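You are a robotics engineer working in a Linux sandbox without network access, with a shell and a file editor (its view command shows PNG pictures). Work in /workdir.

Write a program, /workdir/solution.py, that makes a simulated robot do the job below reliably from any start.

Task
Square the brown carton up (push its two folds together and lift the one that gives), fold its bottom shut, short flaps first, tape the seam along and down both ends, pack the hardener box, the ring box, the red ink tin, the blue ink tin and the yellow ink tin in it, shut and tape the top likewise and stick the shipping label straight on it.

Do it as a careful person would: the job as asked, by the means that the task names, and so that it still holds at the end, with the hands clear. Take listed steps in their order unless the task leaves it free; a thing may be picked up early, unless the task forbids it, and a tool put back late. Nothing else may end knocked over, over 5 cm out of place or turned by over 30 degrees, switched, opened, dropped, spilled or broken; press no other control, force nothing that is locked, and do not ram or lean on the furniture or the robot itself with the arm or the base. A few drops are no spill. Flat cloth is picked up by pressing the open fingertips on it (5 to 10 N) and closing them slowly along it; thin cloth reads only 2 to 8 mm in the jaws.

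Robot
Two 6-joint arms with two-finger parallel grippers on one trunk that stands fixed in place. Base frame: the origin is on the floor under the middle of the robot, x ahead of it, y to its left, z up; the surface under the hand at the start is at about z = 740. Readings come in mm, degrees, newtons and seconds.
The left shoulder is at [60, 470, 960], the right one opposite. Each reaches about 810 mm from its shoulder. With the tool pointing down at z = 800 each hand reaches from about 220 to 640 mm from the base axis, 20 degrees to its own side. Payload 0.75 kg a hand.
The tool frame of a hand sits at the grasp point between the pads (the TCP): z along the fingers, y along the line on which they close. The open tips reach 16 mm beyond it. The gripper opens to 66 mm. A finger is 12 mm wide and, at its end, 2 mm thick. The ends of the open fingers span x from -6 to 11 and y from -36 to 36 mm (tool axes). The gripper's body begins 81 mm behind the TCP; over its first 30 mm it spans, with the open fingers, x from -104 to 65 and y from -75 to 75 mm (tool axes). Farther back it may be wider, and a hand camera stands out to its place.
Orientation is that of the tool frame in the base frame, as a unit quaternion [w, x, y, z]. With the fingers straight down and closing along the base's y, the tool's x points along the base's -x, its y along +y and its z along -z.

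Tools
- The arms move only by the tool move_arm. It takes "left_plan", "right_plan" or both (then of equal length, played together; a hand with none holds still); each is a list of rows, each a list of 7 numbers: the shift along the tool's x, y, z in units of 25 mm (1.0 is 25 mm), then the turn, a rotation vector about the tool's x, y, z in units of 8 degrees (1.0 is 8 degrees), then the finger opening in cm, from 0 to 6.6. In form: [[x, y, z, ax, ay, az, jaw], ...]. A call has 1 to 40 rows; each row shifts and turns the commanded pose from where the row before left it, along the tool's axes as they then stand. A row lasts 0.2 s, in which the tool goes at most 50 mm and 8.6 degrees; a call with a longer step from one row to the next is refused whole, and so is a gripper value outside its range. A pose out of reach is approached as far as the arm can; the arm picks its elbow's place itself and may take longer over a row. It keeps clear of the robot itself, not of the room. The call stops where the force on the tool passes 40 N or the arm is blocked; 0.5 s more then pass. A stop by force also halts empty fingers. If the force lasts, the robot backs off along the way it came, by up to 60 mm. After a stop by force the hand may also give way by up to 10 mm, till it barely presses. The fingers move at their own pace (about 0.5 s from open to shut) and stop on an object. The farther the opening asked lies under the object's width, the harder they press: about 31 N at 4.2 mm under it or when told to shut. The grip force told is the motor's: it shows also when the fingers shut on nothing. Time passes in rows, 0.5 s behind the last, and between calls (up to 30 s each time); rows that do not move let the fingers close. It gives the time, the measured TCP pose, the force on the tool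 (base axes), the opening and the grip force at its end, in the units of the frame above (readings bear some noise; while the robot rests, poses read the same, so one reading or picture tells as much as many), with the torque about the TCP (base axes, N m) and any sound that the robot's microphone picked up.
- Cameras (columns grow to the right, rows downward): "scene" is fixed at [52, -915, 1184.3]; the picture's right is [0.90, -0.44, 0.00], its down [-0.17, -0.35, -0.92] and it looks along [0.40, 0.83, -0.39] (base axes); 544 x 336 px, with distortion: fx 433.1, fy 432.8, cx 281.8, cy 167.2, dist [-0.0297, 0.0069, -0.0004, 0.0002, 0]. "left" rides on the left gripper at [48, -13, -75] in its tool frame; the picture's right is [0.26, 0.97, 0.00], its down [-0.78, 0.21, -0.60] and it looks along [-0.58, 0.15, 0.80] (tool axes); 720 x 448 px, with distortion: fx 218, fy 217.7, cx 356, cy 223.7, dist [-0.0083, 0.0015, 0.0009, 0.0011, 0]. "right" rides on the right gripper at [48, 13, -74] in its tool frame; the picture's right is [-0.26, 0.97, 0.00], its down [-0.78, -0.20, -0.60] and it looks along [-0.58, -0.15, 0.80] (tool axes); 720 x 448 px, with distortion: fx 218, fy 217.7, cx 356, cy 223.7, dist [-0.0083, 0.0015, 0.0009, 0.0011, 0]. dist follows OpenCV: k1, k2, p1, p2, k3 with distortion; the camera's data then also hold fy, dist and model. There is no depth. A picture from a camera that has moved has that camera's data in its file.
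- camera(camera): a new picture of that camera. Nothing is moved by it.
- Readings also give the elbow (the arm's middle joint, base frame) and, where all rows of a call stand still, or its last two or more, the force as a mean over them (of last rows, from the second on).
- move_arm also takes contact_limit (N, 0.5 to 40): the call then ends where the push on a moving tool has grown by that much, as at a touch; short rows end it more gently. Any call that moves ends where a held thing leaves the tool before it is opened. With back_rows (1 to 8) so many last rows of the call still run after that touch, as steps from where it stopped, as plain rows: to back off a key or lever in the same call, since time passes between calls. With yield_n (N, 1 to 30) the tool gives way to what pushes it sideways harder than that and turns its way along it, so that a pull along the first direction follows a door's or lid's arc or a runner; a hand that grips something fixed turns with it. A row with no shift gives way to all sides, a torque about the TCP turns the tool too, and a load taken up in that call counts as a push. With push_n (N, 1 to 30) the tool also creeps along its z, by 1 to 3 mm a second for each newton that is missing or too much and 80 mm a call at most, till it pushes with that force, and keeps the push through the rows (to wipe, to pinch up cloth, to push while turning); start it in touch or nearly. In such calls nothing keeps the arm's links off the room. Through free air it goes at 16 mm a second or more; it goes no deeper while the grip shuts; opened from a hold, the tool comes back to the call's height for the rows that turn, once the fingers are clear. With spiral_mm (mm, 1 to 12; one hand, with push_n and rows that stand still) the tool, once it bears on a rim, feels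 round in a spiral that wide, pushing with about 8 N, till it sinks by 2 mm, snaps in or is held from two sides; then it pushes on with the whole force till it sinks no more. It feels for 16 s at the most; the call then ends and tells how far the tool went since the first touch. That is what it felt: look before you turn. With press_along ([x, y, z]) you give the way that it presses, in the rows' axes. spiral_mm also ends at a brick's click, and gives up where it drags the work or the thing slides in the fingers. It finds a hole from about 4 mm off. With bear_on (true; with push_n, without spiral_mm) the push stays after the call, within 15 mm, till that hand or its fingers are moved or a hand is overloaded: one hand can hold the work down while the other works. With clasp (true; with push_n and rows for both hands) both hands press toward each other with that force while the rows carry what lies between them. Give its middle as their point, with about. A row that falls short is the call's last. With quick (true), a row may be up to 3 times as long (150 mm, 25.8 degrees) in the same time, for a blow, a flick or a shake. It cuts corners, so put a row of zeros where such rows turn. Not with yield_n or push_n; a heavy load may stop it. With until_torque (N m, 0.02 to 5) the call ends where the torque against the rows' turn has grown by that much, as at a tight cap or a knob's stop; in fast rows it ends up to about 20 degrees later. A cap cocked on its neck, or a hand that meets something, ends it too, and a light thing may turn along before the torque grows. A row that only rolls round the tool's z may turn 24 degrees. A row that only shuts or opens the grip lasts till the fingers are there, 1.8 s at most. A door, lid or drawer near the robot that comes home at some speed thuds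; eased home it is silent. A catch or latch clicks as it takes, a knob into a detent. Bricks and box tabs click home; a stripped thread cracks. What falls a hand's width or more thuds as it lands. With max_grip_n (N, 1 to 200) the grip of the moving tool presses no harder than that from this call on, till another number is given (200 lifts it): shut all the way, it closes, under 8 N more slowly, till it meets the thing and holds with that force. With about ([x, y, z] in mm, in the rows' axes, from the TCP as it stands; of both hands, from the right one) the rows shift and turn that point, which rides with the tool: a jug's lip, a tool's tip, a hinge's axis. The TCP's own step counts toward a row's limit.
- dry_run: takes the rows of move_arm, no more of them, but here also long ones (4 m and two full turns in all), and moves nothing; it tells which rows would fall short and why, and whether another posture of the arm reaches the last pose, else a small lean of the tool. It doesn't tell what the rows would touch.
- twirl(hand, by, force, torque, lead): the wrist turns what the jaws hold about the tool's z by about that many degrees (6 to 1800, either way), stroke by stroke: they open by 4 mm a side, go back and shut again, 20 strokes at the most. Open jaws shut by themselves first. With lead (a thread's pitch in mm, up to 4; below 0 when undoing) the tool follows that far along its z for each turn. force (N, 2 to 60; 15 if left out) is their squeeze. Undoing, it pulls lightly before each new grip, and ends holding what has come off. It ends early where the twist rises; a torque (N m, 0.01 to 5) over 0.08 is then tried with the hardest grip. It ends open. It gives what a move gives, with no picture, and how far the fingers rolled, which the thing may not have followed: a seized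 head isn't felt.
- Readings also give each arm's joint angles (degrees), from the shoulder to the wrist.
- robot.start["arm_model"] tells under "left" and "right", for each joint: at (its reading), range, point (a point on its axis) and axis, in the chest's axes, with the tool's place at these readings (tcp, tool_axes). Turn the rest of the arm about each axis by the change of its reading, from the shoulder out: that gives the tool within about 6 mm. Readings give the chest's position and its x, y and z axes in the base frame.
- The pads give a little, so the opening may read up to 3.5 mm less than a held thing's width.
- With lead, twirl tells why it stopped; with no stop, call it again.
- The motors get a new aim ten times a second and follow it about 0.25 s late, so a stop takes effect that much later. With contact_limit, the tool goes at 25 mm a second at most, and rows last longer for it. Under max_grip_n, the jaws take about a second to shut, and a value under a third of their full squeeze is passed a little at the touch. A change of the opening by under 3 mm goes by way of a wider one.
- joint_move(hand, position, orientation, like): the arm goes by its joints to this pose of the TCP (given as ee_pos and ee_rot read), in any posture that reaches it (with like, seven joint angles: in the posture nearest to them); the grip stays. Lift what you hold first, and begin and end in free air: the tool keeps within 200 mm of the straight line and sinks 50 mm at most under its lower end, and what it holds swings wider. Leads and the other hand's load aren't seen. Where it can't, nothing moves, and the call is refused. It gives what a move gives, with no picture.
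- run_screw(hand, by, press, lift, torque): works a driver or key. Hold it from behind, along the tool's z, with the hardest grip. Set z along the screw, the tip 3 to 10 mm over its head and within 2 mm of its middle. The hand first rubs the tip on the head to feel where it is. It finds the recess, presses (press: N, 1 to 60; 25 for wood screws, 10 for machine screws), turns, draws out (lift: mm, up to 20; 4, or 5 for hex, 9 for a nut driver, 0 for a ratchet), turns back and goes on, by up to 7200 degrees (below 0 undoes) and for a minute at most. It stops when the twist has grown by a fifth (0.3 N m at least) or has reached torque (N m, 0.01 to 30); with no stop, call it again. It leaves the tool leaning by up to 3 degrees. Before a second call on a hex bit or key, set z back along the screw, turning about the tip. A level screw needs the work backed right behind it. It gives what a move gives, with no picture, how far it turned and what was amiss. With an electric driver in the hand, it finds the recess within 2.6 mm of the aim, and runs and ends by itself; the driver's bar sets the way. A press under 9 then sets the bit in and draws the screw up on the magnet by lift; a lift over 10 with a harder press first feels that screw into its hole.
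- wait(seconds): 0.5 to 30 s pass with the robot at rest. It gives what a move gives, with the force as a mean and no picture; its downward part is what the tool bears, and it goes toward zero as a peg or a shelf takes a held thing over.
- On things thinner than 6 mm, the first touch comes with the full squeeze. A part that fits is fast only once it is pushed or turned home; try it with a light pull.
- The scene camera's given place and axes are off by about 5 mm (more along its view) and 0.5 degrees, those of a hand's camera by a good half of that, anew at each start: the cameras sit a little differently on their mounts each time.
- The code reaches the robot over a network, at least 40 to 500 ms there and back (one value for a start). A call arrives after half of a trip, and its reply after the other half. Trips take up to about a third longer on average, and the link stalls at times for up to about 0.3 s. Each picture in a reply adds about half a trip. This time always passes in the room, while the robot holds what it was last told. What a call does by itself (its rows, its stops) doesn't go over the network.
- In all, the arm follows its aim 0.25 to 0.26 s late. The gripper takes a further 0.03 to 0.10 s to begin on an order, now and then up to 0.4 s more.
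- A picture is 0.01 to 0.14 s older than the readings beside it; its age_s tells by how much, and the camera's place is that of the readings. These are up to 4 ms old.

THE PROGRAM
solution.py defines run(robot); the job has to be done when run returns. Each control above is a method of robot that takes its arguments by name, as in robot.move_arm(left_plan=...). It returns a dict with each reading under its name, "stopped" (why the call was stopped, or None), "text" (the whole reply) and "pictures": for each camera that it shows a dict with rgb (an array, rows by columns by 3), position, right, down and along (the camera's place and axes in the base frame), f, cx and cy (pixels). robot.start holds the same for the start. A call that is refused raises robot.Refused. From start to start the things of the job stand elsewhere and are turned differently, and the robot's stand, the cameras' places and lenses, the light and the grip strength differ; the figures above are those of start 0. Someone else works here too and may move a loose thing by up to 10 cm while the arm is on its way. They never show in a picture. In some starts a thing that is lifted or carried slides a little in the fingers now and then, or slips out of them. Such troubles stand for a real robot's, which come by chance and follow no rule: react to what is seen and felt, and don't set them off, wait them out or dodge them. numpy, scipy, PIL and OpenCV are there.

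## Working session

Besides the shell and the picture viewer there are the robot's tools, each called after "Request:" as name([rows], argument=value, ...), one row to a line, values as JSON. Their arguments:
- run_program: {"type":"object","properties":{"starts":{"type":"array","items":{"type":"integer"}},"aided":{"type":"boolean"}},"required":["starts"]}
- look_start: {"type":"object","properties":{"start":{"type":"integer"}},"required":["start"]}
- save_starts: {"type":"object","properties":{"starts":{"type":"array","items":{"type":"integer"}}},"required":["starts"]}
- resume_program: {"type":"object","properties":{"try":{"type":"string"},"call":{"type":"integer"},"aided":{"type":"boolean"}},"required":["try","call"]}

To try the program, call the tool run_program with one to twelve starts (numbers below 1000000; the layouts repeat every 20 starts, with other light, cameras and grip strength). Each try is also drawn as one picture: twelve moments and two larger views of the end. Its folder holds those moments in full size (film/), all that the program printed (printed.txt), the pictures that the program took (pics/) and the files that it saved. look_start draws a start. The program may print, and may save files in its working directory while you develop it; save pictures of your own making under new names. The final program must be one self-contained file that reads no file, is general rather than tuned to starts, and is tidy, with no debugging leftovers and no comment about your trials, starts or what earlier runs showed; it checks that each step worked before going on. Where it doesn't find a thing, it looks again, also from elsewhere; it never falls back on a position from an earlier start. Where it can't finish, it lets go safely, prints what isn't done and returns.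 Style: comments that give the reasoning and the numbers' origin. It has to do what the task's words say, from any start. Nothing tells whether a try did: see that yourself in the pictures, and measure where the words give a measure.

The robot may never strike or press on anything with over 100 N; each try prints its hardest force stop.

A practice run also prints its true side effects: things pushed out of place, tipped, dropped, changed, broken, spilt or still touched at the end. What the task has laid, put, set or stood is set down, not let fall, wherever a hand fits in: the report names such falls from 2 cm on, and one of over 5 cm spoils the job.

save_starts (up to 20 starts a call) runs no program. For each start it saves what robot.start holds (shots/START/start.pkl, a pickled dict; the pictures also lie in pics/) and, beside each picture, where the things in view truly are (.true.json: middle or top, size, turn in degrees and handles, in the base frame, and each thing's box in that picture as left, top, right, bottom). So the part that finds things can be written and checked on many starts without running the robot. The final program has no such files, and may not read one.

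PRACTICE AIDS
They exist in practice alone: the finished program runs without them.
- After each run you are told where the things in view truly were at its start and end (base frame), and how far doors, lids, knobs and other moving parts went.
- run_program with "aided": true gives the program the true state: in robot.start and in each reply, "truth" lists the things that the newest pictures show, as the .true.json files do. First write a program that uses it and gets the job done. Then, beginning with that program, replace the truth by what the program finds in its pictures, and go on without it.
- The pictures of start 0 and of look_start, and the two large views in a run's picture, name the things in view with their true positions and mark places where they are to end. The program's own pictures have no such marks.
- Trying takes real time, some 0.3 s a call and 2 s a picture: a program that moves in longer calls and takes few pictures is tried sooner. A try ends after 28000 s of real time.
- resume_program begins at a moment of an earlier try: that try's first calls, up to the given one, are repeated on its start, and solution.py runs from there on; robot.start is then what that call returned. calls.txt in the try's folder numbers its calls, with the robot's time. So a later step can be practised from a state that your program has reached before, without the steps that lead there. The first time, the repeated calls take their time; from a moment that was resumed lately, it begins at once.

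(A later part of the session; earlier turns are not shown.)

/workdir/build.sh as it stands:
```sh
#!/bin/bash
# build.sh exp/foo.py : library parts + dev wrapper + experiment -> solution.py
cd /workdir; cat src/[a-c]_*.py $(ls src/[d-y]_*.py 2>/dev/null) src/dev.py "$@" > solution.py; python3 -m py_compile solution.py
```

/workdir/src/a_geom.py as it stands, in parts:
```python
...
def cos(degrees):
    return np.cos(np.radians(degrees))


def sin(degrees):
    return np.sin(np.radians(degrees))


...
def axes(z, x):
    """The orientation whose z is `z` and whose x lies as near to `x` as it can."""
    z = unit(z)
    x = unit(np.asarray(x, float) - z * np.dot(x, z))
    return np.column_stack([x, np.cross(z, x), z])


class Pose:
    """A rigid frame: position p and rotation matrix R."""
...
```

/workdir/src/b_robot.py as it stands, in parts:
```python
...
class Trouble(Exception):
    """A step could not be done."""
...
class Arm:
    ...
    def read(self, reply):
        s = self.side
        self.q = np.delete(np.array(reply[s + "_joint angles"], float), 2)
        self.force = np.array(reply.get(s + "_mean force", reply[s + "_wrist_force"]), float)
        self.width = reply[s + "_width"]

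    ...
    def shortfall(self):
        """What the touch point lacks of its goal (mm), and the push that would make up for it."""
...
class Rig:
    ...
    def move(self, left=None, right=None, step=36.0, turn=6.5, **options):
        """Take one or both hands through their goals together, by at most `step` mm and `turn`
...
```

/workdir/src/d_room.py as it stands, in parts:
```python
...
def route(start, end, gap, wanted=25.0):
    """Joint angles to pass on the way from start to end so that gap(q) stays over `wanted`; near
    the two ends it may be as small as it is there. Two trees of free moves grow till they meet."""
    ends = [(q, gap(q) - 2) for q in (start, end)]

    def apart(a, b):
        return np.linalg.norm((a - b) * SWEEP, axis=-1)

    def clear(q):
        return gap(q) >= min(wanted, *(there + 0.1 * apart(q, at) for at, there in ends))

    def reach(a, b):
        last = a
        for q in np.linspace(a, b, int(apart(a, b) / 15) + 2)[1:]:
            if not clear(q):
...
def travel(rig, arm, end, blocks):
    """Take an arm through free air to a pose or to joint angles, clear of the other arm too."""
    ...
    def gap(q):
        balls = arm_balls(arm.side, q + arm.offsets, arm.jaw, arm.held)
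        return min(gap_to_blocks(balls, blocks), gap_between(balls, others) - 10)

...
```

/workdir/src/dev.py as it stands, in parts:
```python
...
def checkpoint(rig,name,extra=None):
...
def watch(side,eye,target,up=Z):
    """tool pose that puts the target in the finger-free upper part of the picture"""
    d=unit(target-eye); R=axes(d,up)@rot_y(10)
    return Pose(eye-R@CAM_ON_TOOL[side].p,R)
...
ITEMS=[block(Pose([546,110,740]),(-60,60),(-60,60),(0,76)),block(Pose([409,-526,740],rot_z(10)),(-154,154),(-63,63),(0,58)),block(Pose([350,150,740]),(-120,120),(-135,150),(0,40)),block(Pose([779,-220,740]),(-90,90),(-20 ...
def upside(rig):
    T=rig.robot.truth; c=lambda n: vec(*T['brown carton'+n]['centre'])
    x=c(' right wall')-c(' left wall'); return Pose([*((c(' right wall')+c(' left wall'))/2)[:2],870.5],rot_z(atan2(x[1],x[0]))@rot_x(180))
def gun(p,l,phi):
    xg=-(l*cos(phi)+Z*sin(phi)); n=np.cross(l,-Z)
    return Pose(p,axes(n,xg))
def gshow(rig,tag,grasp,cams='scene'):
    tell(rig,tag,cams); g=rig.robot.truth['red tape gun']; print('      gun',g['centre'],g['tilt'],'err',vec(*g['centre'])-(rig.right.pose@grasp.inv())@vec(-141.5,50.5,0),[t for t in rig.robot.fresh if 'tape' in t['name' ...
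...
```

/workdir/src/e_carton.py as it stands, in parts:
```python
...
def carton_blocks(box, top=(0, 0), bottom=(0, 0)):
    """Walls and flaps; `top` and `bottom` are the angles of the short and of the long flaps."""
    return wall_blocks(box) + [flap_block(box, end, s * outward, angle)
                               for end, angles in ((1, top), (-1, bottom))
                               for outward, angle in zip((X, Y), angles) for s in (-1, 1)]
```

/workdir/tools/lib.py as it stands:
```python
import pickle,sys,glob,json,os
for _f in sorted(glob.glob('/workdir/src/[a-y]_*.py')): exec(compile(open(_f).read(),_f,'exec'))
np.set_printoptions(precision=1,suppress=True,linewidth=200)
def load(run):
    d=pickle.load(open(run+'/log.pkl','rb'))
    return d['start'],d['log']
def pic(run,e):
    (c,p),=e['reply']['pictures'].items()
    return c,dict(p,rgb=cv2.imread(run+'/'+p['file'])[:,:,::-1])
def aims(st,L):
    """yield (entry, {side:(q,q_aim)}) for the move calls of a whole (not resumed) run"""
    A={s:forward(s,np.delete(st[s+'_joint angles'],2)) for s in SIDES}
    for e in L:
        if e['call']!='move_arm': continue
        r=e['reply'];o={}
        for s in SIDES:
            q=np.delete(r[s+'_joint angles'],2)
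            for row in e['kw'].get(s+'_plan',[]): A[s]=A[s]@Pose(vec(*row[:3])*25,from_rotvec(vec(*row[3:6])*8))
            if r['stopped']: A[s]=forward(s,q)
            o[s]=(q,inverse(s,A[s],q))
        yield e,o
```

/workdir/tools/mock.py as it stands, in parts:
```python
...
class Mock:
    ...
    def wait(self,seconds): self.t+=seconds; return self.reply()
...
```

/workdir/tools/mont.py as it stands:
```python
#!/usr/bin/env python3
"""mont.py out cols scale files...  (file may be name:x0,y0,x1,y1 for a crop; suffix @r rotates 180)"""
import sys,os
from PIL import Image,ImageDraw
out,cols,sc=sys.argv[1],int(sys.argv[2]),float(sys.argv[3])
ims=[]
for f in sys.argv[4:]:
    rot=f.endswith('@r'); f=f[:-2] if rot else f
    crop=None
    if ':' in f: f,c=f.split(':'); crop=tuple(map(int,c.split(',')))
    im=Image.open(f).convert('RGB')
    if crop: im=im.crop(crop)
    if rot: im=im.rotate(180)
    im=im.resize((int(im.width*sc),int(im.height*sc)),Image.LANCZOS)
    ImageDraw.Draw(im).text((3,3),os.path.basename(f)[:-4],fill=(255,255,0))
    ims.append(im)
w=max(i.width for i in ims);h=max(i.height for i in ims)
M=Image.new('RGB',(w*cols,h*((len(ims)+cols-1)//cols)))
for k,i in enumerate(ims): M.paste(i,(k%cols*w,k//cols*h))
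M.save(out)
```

View /workdir/tmp/m.png

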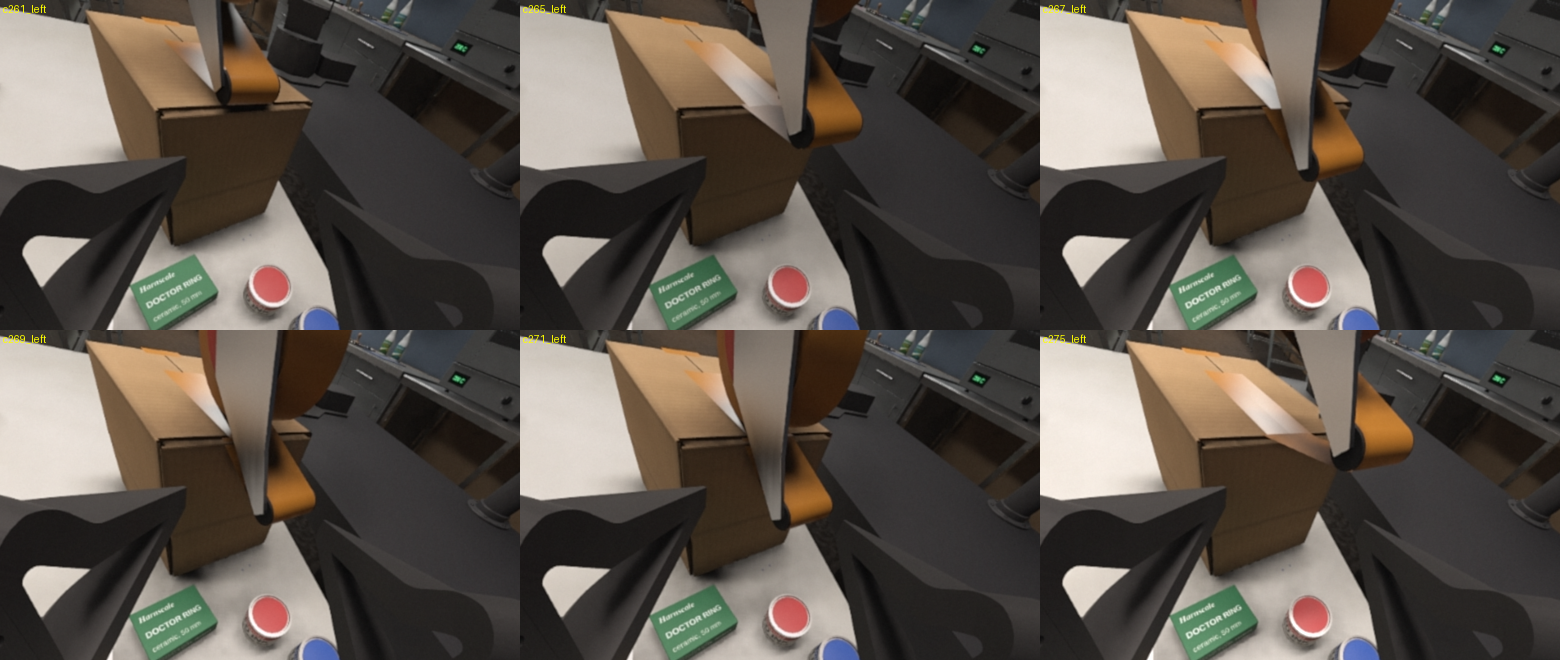

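View /workdir/runs/037_start4/film.png

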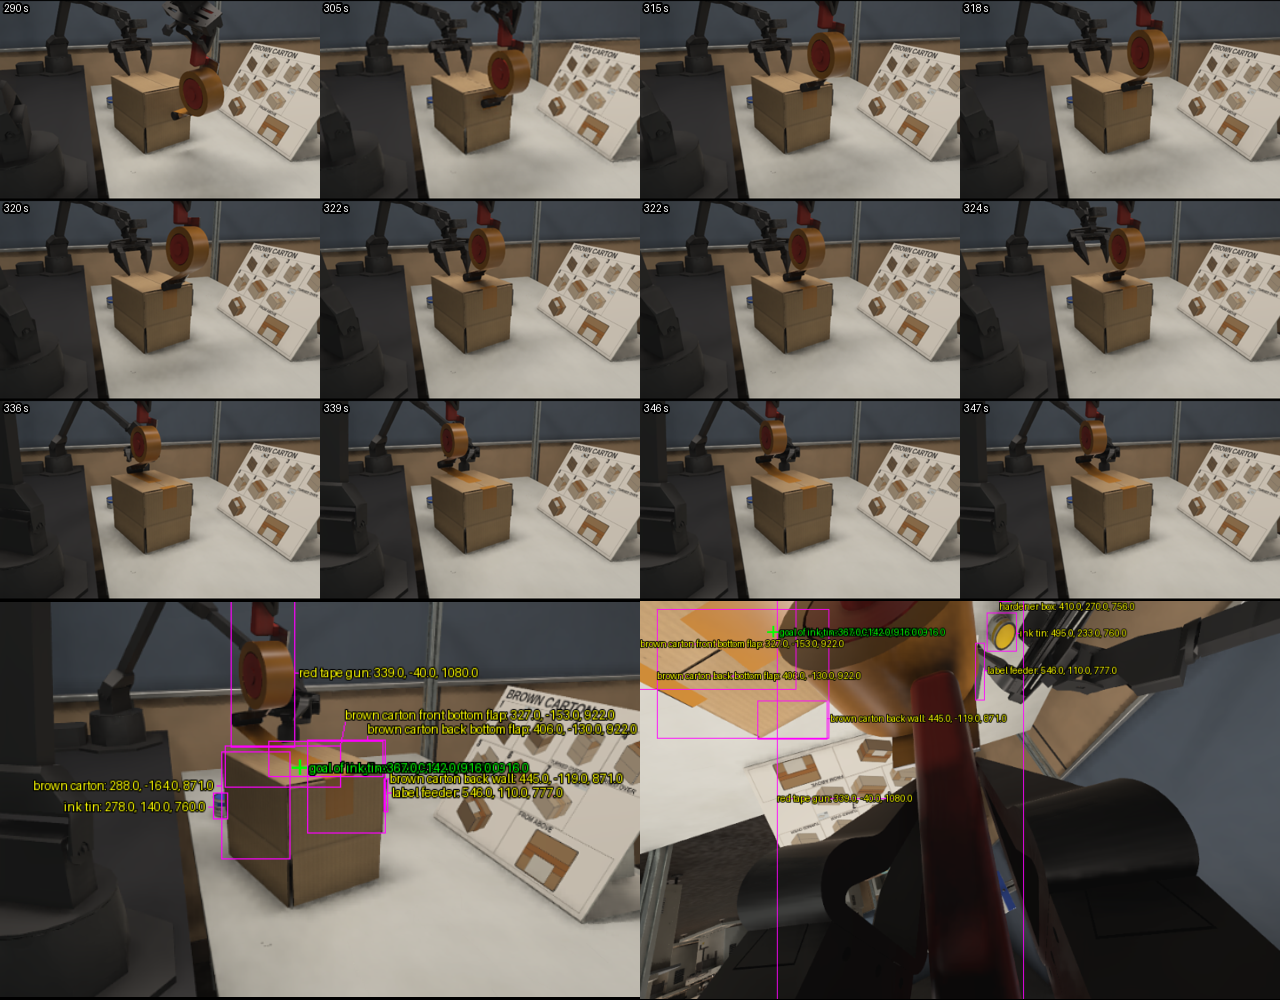

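```bash
cd /workdir; ls runs/013_start4 runs/014_start4 runs/035_start4 runs/036_start4 runs/003_start0/pics runs/004_start0 | head -150 | tr '\n' ' '
```

```text
runs/003_start0/pics: 000_left.json 000_left.png 000_right.json 000_right.png 000_scene.json 000_scene.png 013_right.json 013_right.png 017_right.json 017_right.png 020_right.json 020_right.png 024_right.json 024_right.png 027_right.json 027_right.png 030_right.json 030_right.png  runs/004_start0: c004_right.png c007_right.png c010_right.png c013_right.png c016_right.png c019_right.png c022_right.png c025_right.png c028_right.png c030_right.png c032_right.png c034_right.png c036_right.png c038_right.png c040_right.png c042_right.png c044_right.png c046_right.png c048_right.png calls.txt film film.png log.pkl pics printed.txt solution.py  runs/013_start4: c007_right.png c009_right.png c010_scene.png c016_left.png c017_right.png c018_scene.png c021_left.png c022_scene.png c024_left.png c025_scene.png c027_left.png c028_scene.png c030_left.png c031_scene.png c034_left.png c035_scene.png c037_left.png c038_scene.png c040_left.png c041_scene.png c043_left.png c044_scene.png c046_left.png c047_scene.png calls.txt ck_hover.pkl ck_laid.pkl film film.png log.pkl pics printed.txt solution.py  runs/014_start4: c023_scene.png c025_scene.png c027_scene.png c030_scene.png c032_scene.png c034_scene.png c038_scene.png c040_scene.png c042_scene.png calls.txt film film.png log.pkl pics printed.txt solution.py  runs/035_start4: c204_right.png c212_scene.png c213_left.png c214_right.png c219_scene.png c220_left.png c223_scene.png c225_scene.png c227_scene.png c229_scene.png c230_left.png c231_right.png calls.txt ck_held.pkl ck_hover.pkl ck_top.pkl film film.png log.pkl pics printed.txt solution.py  runs/036_start4: c227_scene.png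 c231_scene.png c235_scene.png c239_scene.png c242_scene.png c244_scene.png calls.txt ck_free.pkl ck_wall.pkl film film.png log.pkl pics printed.txt solution.py 
```

View /workdir/tmp/g005.png

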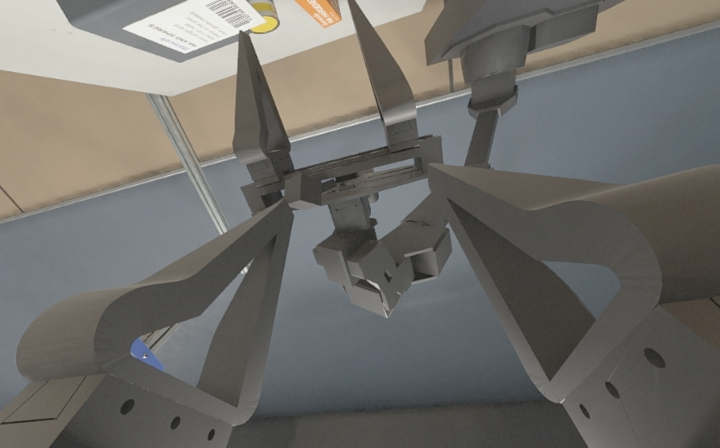

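```bash
cd /workdir/runs; python3 ../tools/mont.py /workdir/tmp/m.png 3 0.75 013_start4/c007_right.png 013_start4/c021_left.png 013_start4/c030_left.png 013_start4/c043_left.png 004_start0/c022_right.png 004_start0/c025_right.png
```

```text
(no output)
```

View /workdir/tmp/m.png

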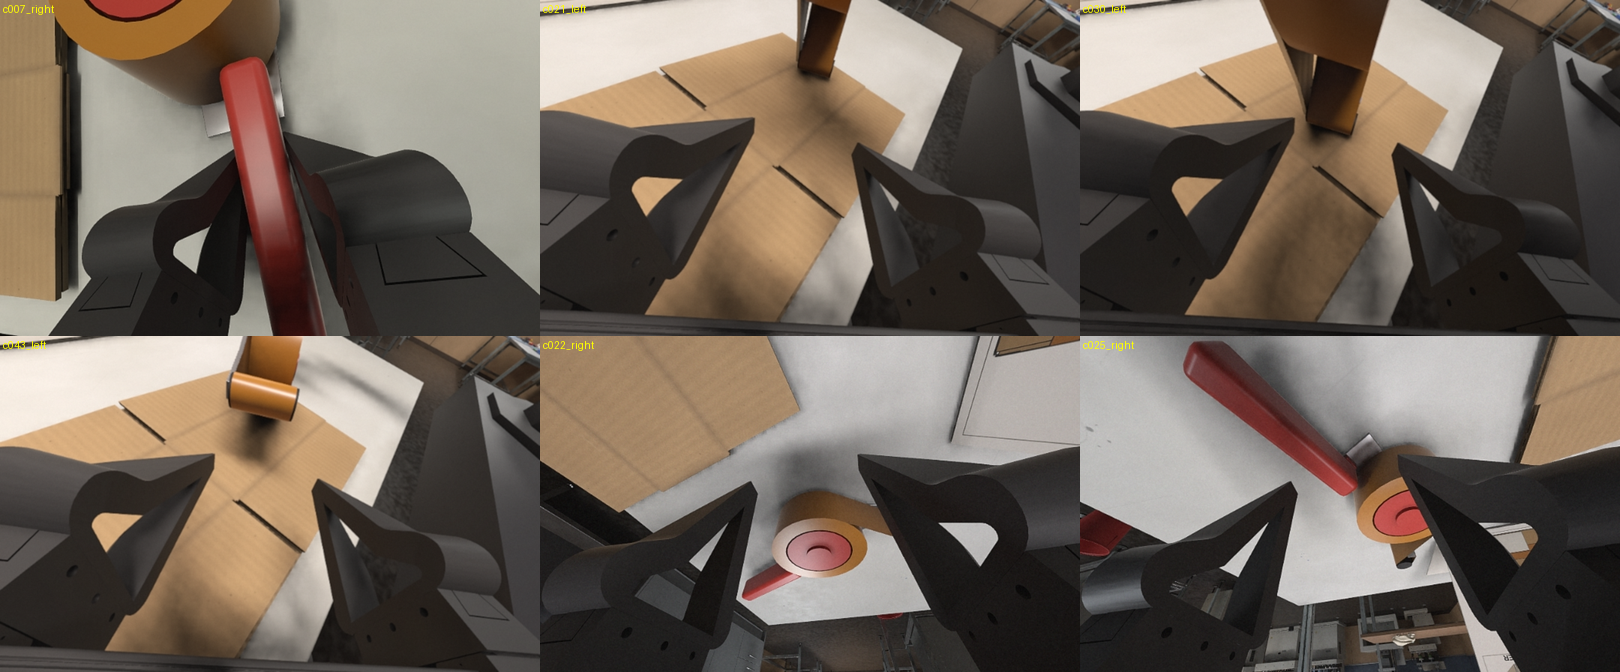

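```bash
cd /workdir; cat > exp/e28.py <<'E'

RESUME='037_start4/ck_low.pkl'
def main(rig,st):
    L,R=rig.left,rig.right
    B=upside(rig); u=B.R[:,0]; l=-u; E=B.p+u*113.75+Z*52.3
    tau=58; grasp=Pose([-208.7,33.5,-13.5],axes(-Z*cos(tau)+X*sin(tau),X))
    def G(s,z,phi): return gun(E+l*(227.5+s)+Z*z,l,phi)@grasp
    side=np.cross(Z,l); print(side)
    rig.move(right=G(55,-30,100),step=5)
    travel(rig,L,watch('left',B.p+l*230+Z*50+side*150,B.p+l*140+Z*30),ITEMS+carton_blocks(B,bottom=(90,90)))
    gshow(rig,'start',grasp,'left')
    checkpoint(rig,'out')
    for s in (48,42,36,30,24):
        rig.move(right=G(s,-32,100),step=3); gshow(rig,f'{s}',grasp,'left');print('      lack',R.shortfall())
    checkpoint(rig,'low')
    rig.move(right=[G(60,-30,100),G(70,20,100)],step=8); gshow(rig,'away',grasp,'scene left')
E
./build.sh exp/e28.py && tools/mock.py
```

```text
[-1.  -0.3  0. ]
      gun [341.0, -45.0, 1021.0] 90 err [ -2.3  -1.6 -15.8] []
CHECKPOINT out call 275 t=13.8
      gun [341.0, -45.0, 1021.0] 90 err [ -5.3  10.5 -14.7] []
      lack (array([ -7. ,  -4.6, -15.4]), array([-1.1, -0.4, -4.1]))
      gun [341.0, -45.0, 1021.0] 90 err [ -7.   16.3 -14.6] []
      lack (array([ -7. ,  -4.6, -15.2]), array([-1.1, -0.4, -4.1]))
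      gun [341.0, -45.0, 1021.0] 90 err [ -8.6  22.1 -14.5] []
      lack (array([ -7.1,  -4.5, -15.1]), array([-1.1, -0.4, -4.1]))
      gun [341.0, -45.0, 1021.0] 90 err [-10.3  27.9 -14.4] []
      lack (array([ -7.1,  -4.4, -15. ]), array([-1.1, -0.4, -4.1]))
      gun [341.0, -45.0, 1021.0] 90 err [-11.9  33.7 -14.3] []
      lack (array([ -7.2,  -4.4, -14.8]), array([-1.2, -0.4, -4. ]))
CHECKPOINT low call 280 t=20.0
      gun [341.0, -45.0, 1021.0] 90 err [  2.7 -15.  -62.4] []
mock: robot time 23 s, cpu 0.2 s
```

Request:
resume_program(try="037_start4", call=272, aided=true)

```text
start 4: the program ran to its end; ended at 364 s after 18 calls; force stops 0; side effects: sp gun is still touched; picture: runs/038_start4/film.png
truly, at the start (base frame, mm): brown carton middle [380.0, -120.0, 742.0], turned -90.0 degrees; hardener box middle [410.0, 270.0, 756.0], turned -79.0 degrees; brown carton inside top [335.0, -120.0, 823.0], turned -90.0 degrees; ring box middle [417.0, 52.0, 752.0], turned -160.0 degrees; ink tin middle [311.0, 64.0, 760.0], turned -128.0 degrees; ink tin middle [278.0, 140.0, 760.0], turned -2.0 degrees; ink tin middle [495.0, 233.0, 760.0], turned 157.0 degrees; shipping label middle [520.0, 110.0, 815.0], turned -90.0 degrees; brown carton left bottom flap middle [293.0, -90.0, 748.0], turned to 0.0 degrees (shut 90.0, open 0.0); brown carton left wall middle [380.0, -90.0, 748.0], turned to 2.0 degrees (shut 90.0, open 0.0); brown carton front bottom flap middle [289.0, -120.0, 742.0], turned to 0.0 degrees (shut 90.0, open 0.0); brown carton left top flap middle [467.0, -90.0, 748.0], turned to 0.0 degrees (shut 90.0, open 0.0); brown carton back bottom flap middle [289.0, -280.0, 751.0], turned to 0.0 degrees (shut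 90.0, open 0.0); brown carton front top flap middle [471.0, -120.0, 742.0], turned to 0.0 degrees (shut 90.0, open 0.0); brown carton back wall middle [380.0, -280.0, 751.0], turned to 178.0 degrees (shut 90.0, open 0.0); brown carton right bottom flap middle [293.0, -310.0, 745.0], turned to -0.0 degrees (shut 90.0, open 0.0)
truly, at the end (base frame, mm): brown carton middle [288.0, -164.0, 871.0], turned -74.0 degrees; hardener box middle [410.0, 270.0, 756.0], turned -79.0 degrees; brown carton inside top [367.0, -142.0, 916.0], turned -74.0 degrees; ring box middle [416.0, 54.0, 752.0], turned -161.0 degrees; ink tin middle [237.0, 18.0, 765.0], turned 42.0 degrees; ink tin middle [278.0, 140.0, 760.0], turned -2.0 degrees; ink tin middle [495.0, 233.0, 760.0], turned 157.0 degrees; shipping label middle [520.0, 110.0, 815.0], turned -90.0 degrees; red tape gun middle [340.0, -38.0, 1091.0], turned 97.0 degrees; brown carton left top flap middle [337.0, -34.0, 784.0], turned to 0.0 degrees (shut 90.0, open 0.0); brown carton left wall middle [337.0, -34.0, 871.0], turned to 90.5 degrees (shut 90.0, open 0.0); label feeder middle [546.0, 110.0, 777.0], turned -90.0 degrees; brown carton back bottom flap middle [406.0, -130.0, 922.0], turned to 90.4 degrees (shut 90.0, open 0.0); brown carton front bottom flap middle [327.0, -153.0, 922.0], turned to 90.4 degrees (shut 90.0, open 0.0); brown carton right bottom flap middle [385.0, -210.0, 917.0], turned to 91.5 degrees (shut 90.0, open 0.0); brown carton back top flap middle [444.0, -119.0, 780.0], turned to 2.1 degrees (shut 90.0, open 0.0)
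truly, parts that move: brown carton left bottom flap turns from 90 (shut) to 0 (open) degrees: 0 at the start, 0 to 94.2 on the way, 94.2 at the end; brown carton left wall turns from 90 (shut) to 0 (open) degrees: 2 at the start, 2 to 90.5 on the way, 90.5 at the end; brown carton front bottom flap turns from 90 (shut) to 0 (open) degrees: 0 at the start, 0 to 90.5 on the way, 90.4 at the end; brown carton left top flap turns from 90 (shut) to 0 (open) degrees: 0 at the start, 0 to 0 on the way, 0 at the end; brown carton back bottom flap turns from 90 (shut) to 0 (open) degrees: 0 at the start, 0 to 90.5 on the way, 90.4 at the end; brown carton front top flap turns from 90 (shut) to 0 (open) degrees: 0 at the start, -0.4 to 0.1 on the way, 0.1 at the end; brown carton back wall turns from 90 (shut) to 0 (open) degrees: 178 at the start, 89.5 to 178 on the way, 89.5 at the end; brown carton right bottom flap turns from 90 (shut) to 0 (open) degrees: -0 at the start, -0 to 93.2 on the way, 91.5 at the end
[-1.  -0.3  0. ]
[274] left hand out of reach, approached as far as the arm can: row 33 (row 33: the arm would meet the robot's body; short by 6.0 mm and 2.0 degrees)
[275] start: L err[0. 0. 0.] F[ 0. -1.  1.] w66 R err[0. 0. 0.] F[-1. -3. -6.] w22 | C[288, -164, 871] y-74 t90 W 90/90? B 94? 92 90 90 T 0 -0? 0? 2
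      gun [341.0, -45.0, 1029.0] 90 err [-1.   1.4 -0.6] []
[276] left hand out of reach, approached as far as the arm can: row 1 (row 1: the arm would meet the robot's body; short by 6.0 mm and 1.0 degrees)
CHECKPOINT out call 276 t=353.2
[278] 48: L err[0. 0. 0.] F[-0. -1.  1.] w66 R err[-0.4  6.8  7. ] F[ 3.  7. -3.] w22 | C[288, -164, 871] y-74 t90 W 90/90 B 94? 92 90 90 T 0 -0? 0? 2?
      gun [344.0, -48.0, 1028.0] 91 err [-1.   1.8 -0.1] []
      lack (array([-4.4, -8.7, -6.9]), array([-1.6, -2.7, -0.8]))
[280] 42: L err[-0.1  0.2 -0.6] F[-1. -2.  1.] w66 R err[-1.5  7.5  8.6] F[ 3.  7. -1.] w22 | C[288, -164, 871] y-74 t90 W 90/90 B 94? 92 90 90 T 0 -0? 0? 2?
      gun [345.0, -54.0, 1029.0] 91 err [-0.7  0.9 -0.6] []
      lack (array([-3.5, -9.4, -8.4]), array([-1.4, -2.6, -1.3]))
[282] 36: L err[-0.2  0.8 -0.8] F[-0. -0.  0.] w66 R err[-1.4  7.7  7.4] F[ 3.  7. -1.] w22 | C[288, -164, 871] y-74 t90 W 90/90 B 94? 92 90 90 T 0 -0? 0? 2?
      gun [347.0, -59.0, 1028.0] 91 err [-0.3  1.5 -0.4] []
      lack (array([-3.3, -9.5, -7.3]), array([-1.5, -2.7, -1. ]))
[283] heard snap
[284] 30: L err[-0.2  0.8 -0.8] F[0. 0. 1.] w66 R err[-0.8  7.1  7.7] F[ 3.  6. -2.] w22 | C[288, -164, 871] y-74 t90 W 90/90 B 94? 92 90 90 T 0 -0? 0? 2?
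      gun [349.0, -65.0, 1028.0] 91 err [-0.6  1.9 -0.7] []
      lack (array([-4.1, -9. , -7.5]), array([-1.6, -2.6, -1.1]))
[286] 24: L err[-0.2  0.8 -0.8] F[1. 0. 1.] w66 R err[-0.7  8.1  9. ] F[ 2.  7. -1.] w22 | C[288, -164, 871] y-74 t90 W 90/90 B 94? 92 90 90 T 0 -0? 0? 2?
      gun [350.0, -70.0, 1029.0] 91 err [-1.2  1.4 -0.9] []
      lack (array([ -4.2, -10.9,  -9.1]), array([-1.7, -3. , -1.3]))
[287] left hand out of reach, approached as far as the arm can: row 1 (row 1: the arm would meet the robot's body; short by 6.0 mm and 1.0 degrees)
CHECKPOINT low call 287 t=360.5
[290] away: L err[-0.1  0.5 -0.2] F[1. 1. 1.] w66 R err[ 0.5 -4.4 17.9] F[-4. -6. -8.] w22 | C[288, -164, 871] y-74 t90 W 90/90? B 94? 92 90 90 T 0 -0? 0? 2
      gun [340.0, -38.0, 1091.0] 92 err [-0.5  0.7  0.2] []
```

```bash
cd /workdir/runs/038_start4; ls; python3 ../../tools/mont.py /workdir/tmp/m.png 3 0.75 c275_left.png c280_left.png c282_left.png c284_left.png c286_left.png c290_left.png
```

```text
c275_left.png
c278_left.png
c280_left.png
c282_left.png
c284_left.png
c286_left.png
c289_scene.png
c290_left.png
calls.txt
ck_low.pkl
ck_out.pkl
film
film.png
log.pkl
pics
printed.txt
solution.py
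```

View /workdir/tmp/m.png

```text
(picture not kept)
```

View /workdir/runs/038_start4/film.png

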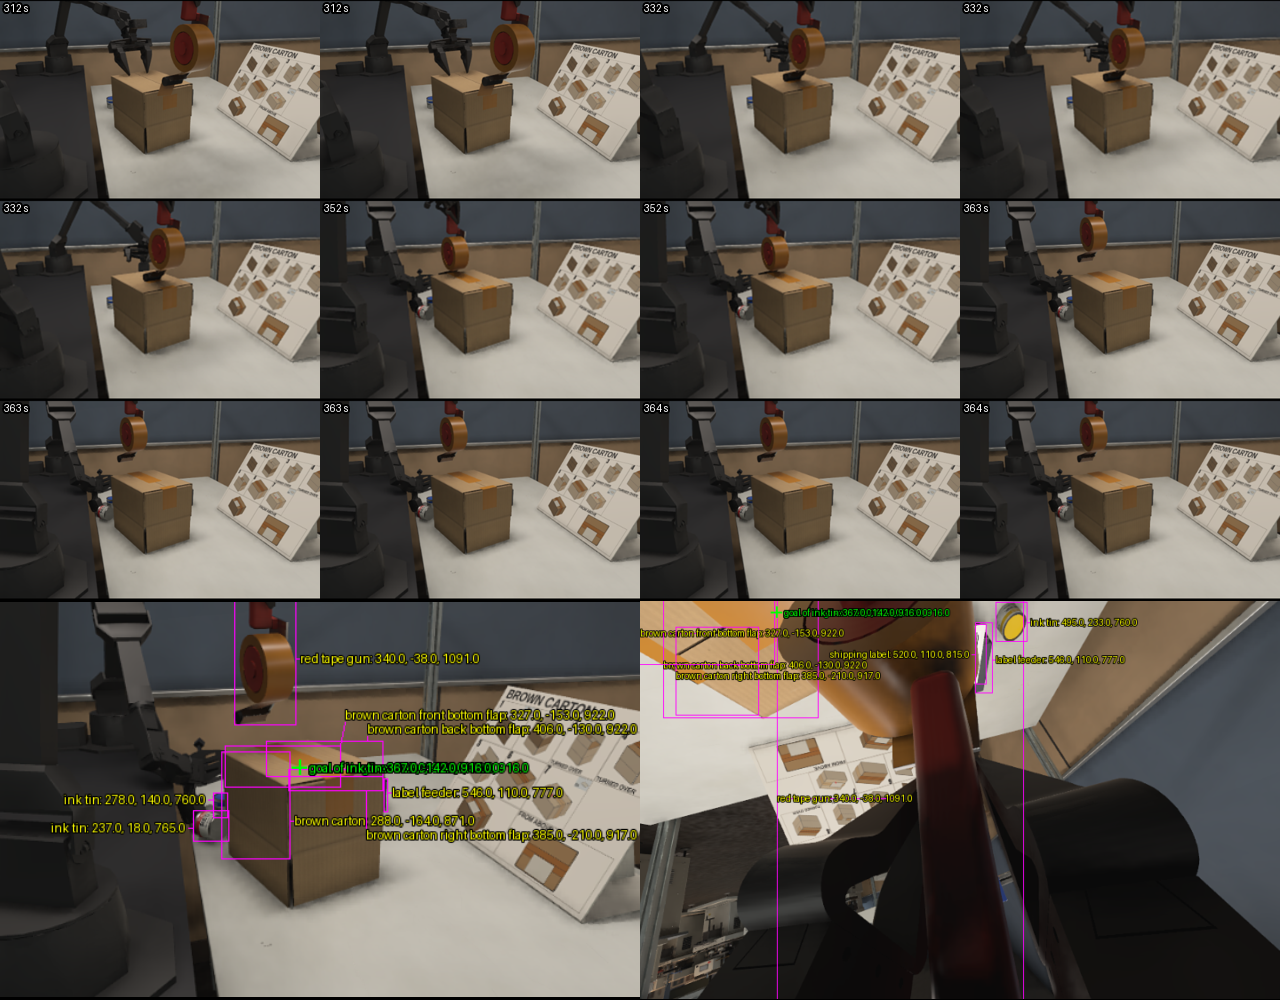

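```bash
cd /workdir; python3 - <<'E'
import re
p='src/d_room.py'; s=open(p).read()
s=s.replace("""    ends = [(q, gap(q) - 2) for q in (start, end)]
""","""    ends = [(q, gap(q) - 2) for q in (start, end)]
    if gap(end) < 0:
        raise Trouble("an arm has no room where it should go")
""")
s=s.replace("""        return gap(q) >= min(wanted, *(there + 0.1 * apart(q, at) for at, there in ends))
""","""        return gap(q) >= min(wanted, *(there + 0.15 * apart(q, at) for at, there in ends))
""")
open(p,'w').write(s)
E
cat > exp/e29.py <<'E'

RESUME='037_start4/ck_low.pkl'
def main(rig,st):
    L,R=rig.left,rig.right
    B=upside(rig); u=B.R[:,0]; l=-u; E=B.p+u*113.75+Z*52.3
    tau=58; grasp=Pose([-208.7,33.5,-13.5],axes(-Z*cos(tau)+X*sin(tau),X))
    def G(s,z,phi): return gun(E+l*(227.5+s)+Z*z,l,phi)@grasp
    side=-np.cross(Z,l)
    rig.move(right=G(55,-30,100),step=5)
    travel(rig,L,watch('left',B.p+l*240+Z*90+side*130,B.p+l*130+Z*30),ITEMS+carton_blocks(B,bottom=(90,90)))
    gshow(rig,'start',grasp,'left')
    for s in (36,30,24):
        rig.move(right=G(s,-32,100),step=3); gshow(rig,f'{s}',grasp,'left')
    rig.move(right=[G(60,-30,100),G(70,40,100)],step=8); gshow(rig,'away',grasp,'left')
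    rig.robot.wait(seconds=3); gshow(rig,'away',grasp,'left')
    checkpoint(rig,'cut')
E
./build.sh exp/e29.py && tools/mock.py | tail -3
```

```text
      gun [341.0, -45.0, 1021.0] 90 err [  3.  -14.3 -82.1] []
CHECKPOINT cut call 280 t=14.600000000000001
mock: robot time 15 s, cpu 0.1 s
```

Request:
resume_program(try="037_start4", call=272, aided=true)

```text
start 4: the program ran to its end; ended at 359 s after 14 calls; force stops 0; side effects: sp gun is still touched; picture: runs/039_start4/film.png
truly, at the start (base frame, mm): brown carton middle [380.0, -120.0, 742.0], turned -90.0 degrees; hardener box middle [410.0, 270.0, 756.0], turned -79.0 degrees; brown carton inside top [335.0, -120.0, 823.0], turned -90.0 degrees; ring box middle [417.0, 52.0, 752.0], turned -160.0 degrees; ink tin middle [311.0, 64.0, 760.0], turned -128.0 degrees; ink tin middle [278.0, 140.0, 760.0], turned -2.0 degrees; ink tin middle [495.0, 233.0, 760.0], turned 157.0 degrees; shipping label middle [520.0, 110.0, 815.0], turned -90.0 degrees; brown carton left bottom flap middle [293.0, -90.0, 748.0], turned to 0.0 degrees (shut 90.0, open 0.0); brown carton left wall middle [380.0, -90.0, 748.0], turned to 2.0 degrees (shut 90.0, open 0.0); brown carton front bottom flap middle [289.0, -120.0, 742.0], turned to 0.0 degrees (shut 90.0, open 0.0); brown carton left top flap middle [467.0, -90.0, 748.0], turned to 0.0 degrees (shut 90.0, open 0.0); brown carton back bottom flap middle [289.0, -280.0, 751.0], turned to 0.0 degrees (shut 90.0, open 0.0); brown carton front top flap middle [471.0, -120.0, 742.0], turned to 0.0 degrees (shut 90.0, open 0.0); brown carton back wall middle [380.0, -280.0, 751.0], turned to 178.0 degrees (shut 90.0, open 0.0); brown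 carton right bottom flap middle [293.0, -310.0, 745.0], turned to -0.0 degrees (shut 90.0, open 0.0)
truly, at the end (base frame, mm): brown carton middle [288.0, -164.0, 871.0], turned -74.0 degrees; brown carton inside top [367.0, -142.0, 916.0], turned -74.0 degrees; ring box middle [416.0, 54.0, 752.0], turned -161.0 degrees; ink tin middle [315.0, 79.0, 760.0], turned -163.0 degrees; ink tin middle [278.0, 140.0, 760.0], turned -2.0 degrees; shipping label middle [520.0, 110.0, 815.0], turned -90.0 degrees; red tape gun middle [337.0, -32.0, 1098.0], turned 102.0 degrees; brown carton left wall middle [337.0, -34.0, 871.0], turned to 90.5 degrees (shut 90.0, open 0.0); brown carton left bottom flap middle [348.0, -73.0, 915.0], turned to 94.2 degrees (shut 90.0, open 0.0); brown carton left top flap middle [337.0, -34.0, 784.0], turned to 0.0 degrees (shut 90.0, open 0.0); brown carton back wall middle [445.0, -119.0, 871.0], turned to 89.5 degrees (shut 90.0, open 0.0); brown carton back bottom flap middle [406.0, -130.0, 922.0], turned to 90.4 degrees (shut 90.0, open 0.0); label feeder middle [546.0, 110.0, 777.0], turned -90.0 degrees; brown carton front bottom flap middle [327.0, -153.0, 922.0], turned to 90.4 degrees (shut 90.0, open 0.0); brown carton back top flap middle [444.0, -119.0, 780.0], turned to 2.1 degrees (shut 90.0, open 0.0); brown carton front top flap middle [288.0, -164.0, 780.0], turned to 0.1 degrees (shut 90.0, open 0.0)
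truly, parts that move: brown carton left bottom flap turns from 90 (shut) to 0 (open) degrees: 0 at the start, 0 to 94.2 on the way, 94.2 at the end; brown carton left wall turns from 90 (shut) to 0 (open) degrees: 2 at the start, 2 to 90.5 on the way, 90.5 at the end; brown carton front bottom flap turns from 90 (shut) to 0 (open) degrees: 0 at the start, 0 to 90.4 on the way, 90.4 at the end; brown carton left top flap turns from 90 (shut) to 0 (open) degrees: 0 at the start, 0 to 0 on the way, 0 at the end; brown carton back bottom flap turns from 90 (shut) to 0 (open) degrees: 0 at the start, 0 to 90.4 on the way, 90.4 at the end; brown carton front top flap turns from 90 (shut) to 0 (open) degrees: 0 at the start, 0 to 0.1 on the way, 0.1 at the end; brown carton back wall turns from 90 (shut) to 0 (open) degrees: 178 at the start, 89.5 to 178 on the way, 89.5 at the end; brown carton right bottom flap turns from 90 (shut) to 0 (open) degrees: -0 at the start, -0 to -0 on the way, -0 at the end
[275] start: L err[ 0.1 -2.5  2.9] F[-4.  3.  2.] w66 R err[-0.6  2.7  4.1] F[-2. -4. -7.] w22 | C[288, -164, 871] y-74 t90 W 90/90? B 94 92? 90 90 T 0 -0? -0? 2?
      gun [341.0, -46.0, 1027.0] 90 err [-1.3  1.4 -0.2] []
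[277] 36: L err[ 0.6 -2.7  2.3] F[-4.  2.  1.] w66 R err[-3.4  6.7  4.7] F[ 2.  7. -1.] w22 | C[288, -164, 871] y-74 t90 W 90/90? B 94 92? 90 90 T 0 -0? -0? 2?
      gun [344.0, -60.0, 1026.0] 90 err [-0.9  1.4  0.2] []
[278] heard snap
[279] 30: L err[ 0.6 -2.7  2.3] F[-4.  2.  2.] w66 R err[-4.   7.   6.3] F[ 2.  6. -1.] w22 | C[288, -164, 871] y-74 t90 W 90/90? B 94 92? 90 90 T 0 -0? -0? 2?
      gun [345.0, -65.0, 1027.0] 90 err [-0.9  1.7 -0.4] []
[281] 24: L err[ 0.9 -2.9  2.7] F[-4.  2.  2.] w66 R err[-4.1  7.4  8.3] F[2. 6. 1.] w22 | C[288, -164, 871] y-74 t90 W 90/90? B 94 92? 90 90 T 0 -0? -0? 2?
      gun [346.0, -70.0, 1028.0] 91 err [-1.4  1.7 -1.3] []
[283] away: L err[ 1.2 -3.   2.3] F[-2.  1.  0.] w66 R err[-1.2  2.5  4.9] F[-4. -8. -8.] w22 | C[288, -164, 871] y-74 t90 W 90/90? B 94 92? 90 90 T 0 -0? -0? 2?
      gun [337.0, -32.0, 1097.0] 91 err [-1.1  1.2 -1. ] []
[285] away: L err[ 1.2 -3.   2.3] F[-2.  1.  0.] w66 R err[-1.2  2.5  4.9] F[-4. -8. -8.] w22 | C[288, -164, 871] y-74 t90 W 90/90? B 94 92? 90 90 T 0 -0? -0? 2?
      gun [337.0, -32.0, 1098.0] 91 err [-1.1  1.2 -0. ] []
CHECKPOINT cut call 286 t=358.9
```

```bash
cd /workdir/runs/039_start4; python3 ../../tools/mont.py /workdir/tmp/m.png 3 1.1 $(for f in c*_left.png; do echo $f:130,0,590,300; done)
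```

```text
(no output)
```

View /workdir/tmp/m.png

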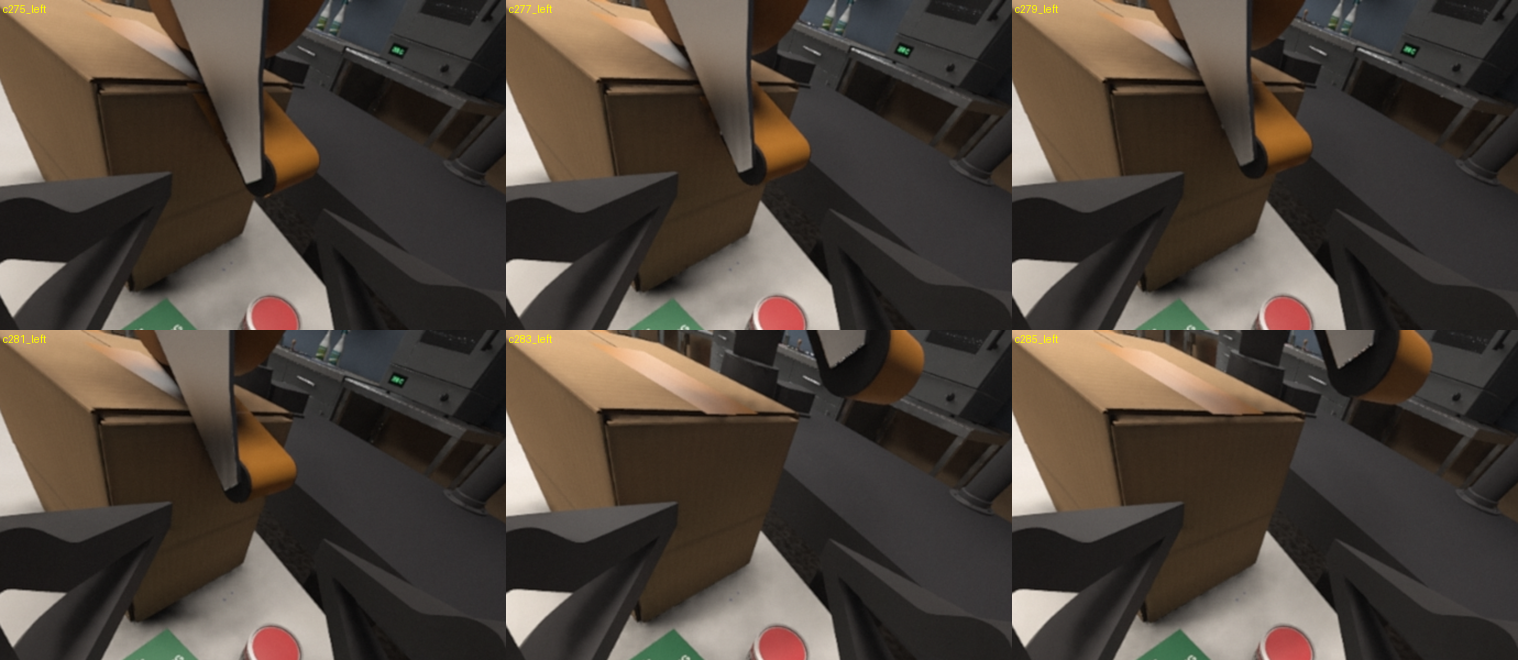

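```bash
cd /workdir; cat tmp/rect.py | head -30; cat tmp/lay.py; python3 tools/mont.py tmp/m.png 2 2.5 runs/039_start4/film/$(ls runs/039_start4/film | head -1):380,70,640,336 ; python3 -c "
from PIL import Image; import glob
print(Image.open(glob.glob('/workdir/runs/039_start4/film/*')[0]).size)"
```

```text
exec(open('tools/lib.py').read())
run='runs/004_start0'; st,L=load(run)
off=vec(-0.03,1.06,-0.38,-1.06,1.65,1.77); sag=vec(0,-0.06,-0.16,-0.02,0.39,0); M=Pose([2.17,-1.29,1.66],from_rotvec([-0.31,-0.06,-0.06]))
G=Pose([472,-602,0],rot_z(25)); ims=[]
for e in L:
    if e['call']=='move_arm': q=np.delete(e['reply']['right_joint angles'],2)
    if e['n'] in (7,10,13):
        v=View(pic(run,e)[1]); v.pose=forward('right',q+off+sag*gravity_torques('right',q))@(forward('right',q).inv()@v.pose)@M
        z={7:795,10:795,13:785}[e['n']]
        xs,ys=np.meshgrid(np.arange(-170,170,.25),np.arange(70,-70,-.25))
        im=sample(v.rgb,v.project(G@np.stack([xs,ys,xs*0+z],-1))).copy()
        for x in range(-160,170,20): cv2.line(im,((x+170)*4,0),((x+170)*4,999),(0,255,255),1); cv2.putText(im,str(x),((x+170)*4+2,12),0,.4,(0,0,255))
        for y in range(-60,70,20): cv2.line(im,(0,(70-y)*4),(1999,(70-y)*4),(0,255,255),1); cv2.putText(im,str(y),(2,(70-y)*4-2),0,.4,(0,0,255))
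        if e['n']!=10: ims.append(im)
cv2.imwrite('tmp/m.png',np.vstack(ims)[:,:,::-1])
exec(open('tools/lib.py').read())
def layout(s):
    T={}
    for f in glob.glob(f'shots/{s}/pics/*.true.json'):
        d=json.load(open(f)); d=d['things'] if isinstance(d,dict) else d
        for t in d: T[(t['name'],tuple(t['centre'])) if 'tin' in t['name'] else t['name']]=t
    return T
if __name__=='__main__':
    sc=0.33; W,H=int(1200*sc),int(850*sc); M=np.full((H*4,W*5,3),255,np.uint8)
    for s in range(20):
        im=np.full((H,W,3),255,np.uint8); P=lambda p:(int((420-p[1])*sc),int((900-p[0])*sc))
        for x in range(100,900,100): cv2.line(im,P((x,500)),P((x,-900)),(230,230,230))
        for y in range(-700,500,100): cv2.line(im,P((0,y)),P((900,y)),(230,230,230) if y else (150,150,150))
        cv2.line(im,P((170,500)),P((170,-900)),(0,0,0))
        for k,t in layout(s).items():
            n=t['name']
            if 'centre' not in t or (n.startswith('brown carton ')): continue
            F=Pose(t['centre'],rot_z(t['yaw'])); a,b=t['size'][0]/2,t['size'][1]/2; box=(-a,a,-b,b)
            if n=='brown carton': box=(-110,270,-130,130)
            pts=[P(F@vec(x,y,0)) for x,y in ((box[0],box[2]),(box[1],box[2]),(box[1],box[3]),(box[0],box[3]))]
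            col={'brown carton':(40,90,160),'red tape gun':(0,0,255),'ring box':(0,160,0),'hardener box':(0,140,255),'ink tin':(255,0,0)}.get(n,(90,90,90))
            if n=='ink tin': cv2.circle(im,P(t['centre']),int(25.5*sc),col)
            else: cv2.polylines(im,[np.array(pts)],True,col)
        cv2.putText(im,str(s),(5,20),0,.7,(0,0,0)); cv2.rectangle(im,(0,0),(W-1,H-1),(0,0,0))
        M[s//5*H:s//5*H+H,s%5*W:s%5*W+W]=im
    cv2.imwrite('tmp/m.png',M)
(640, 400)
```

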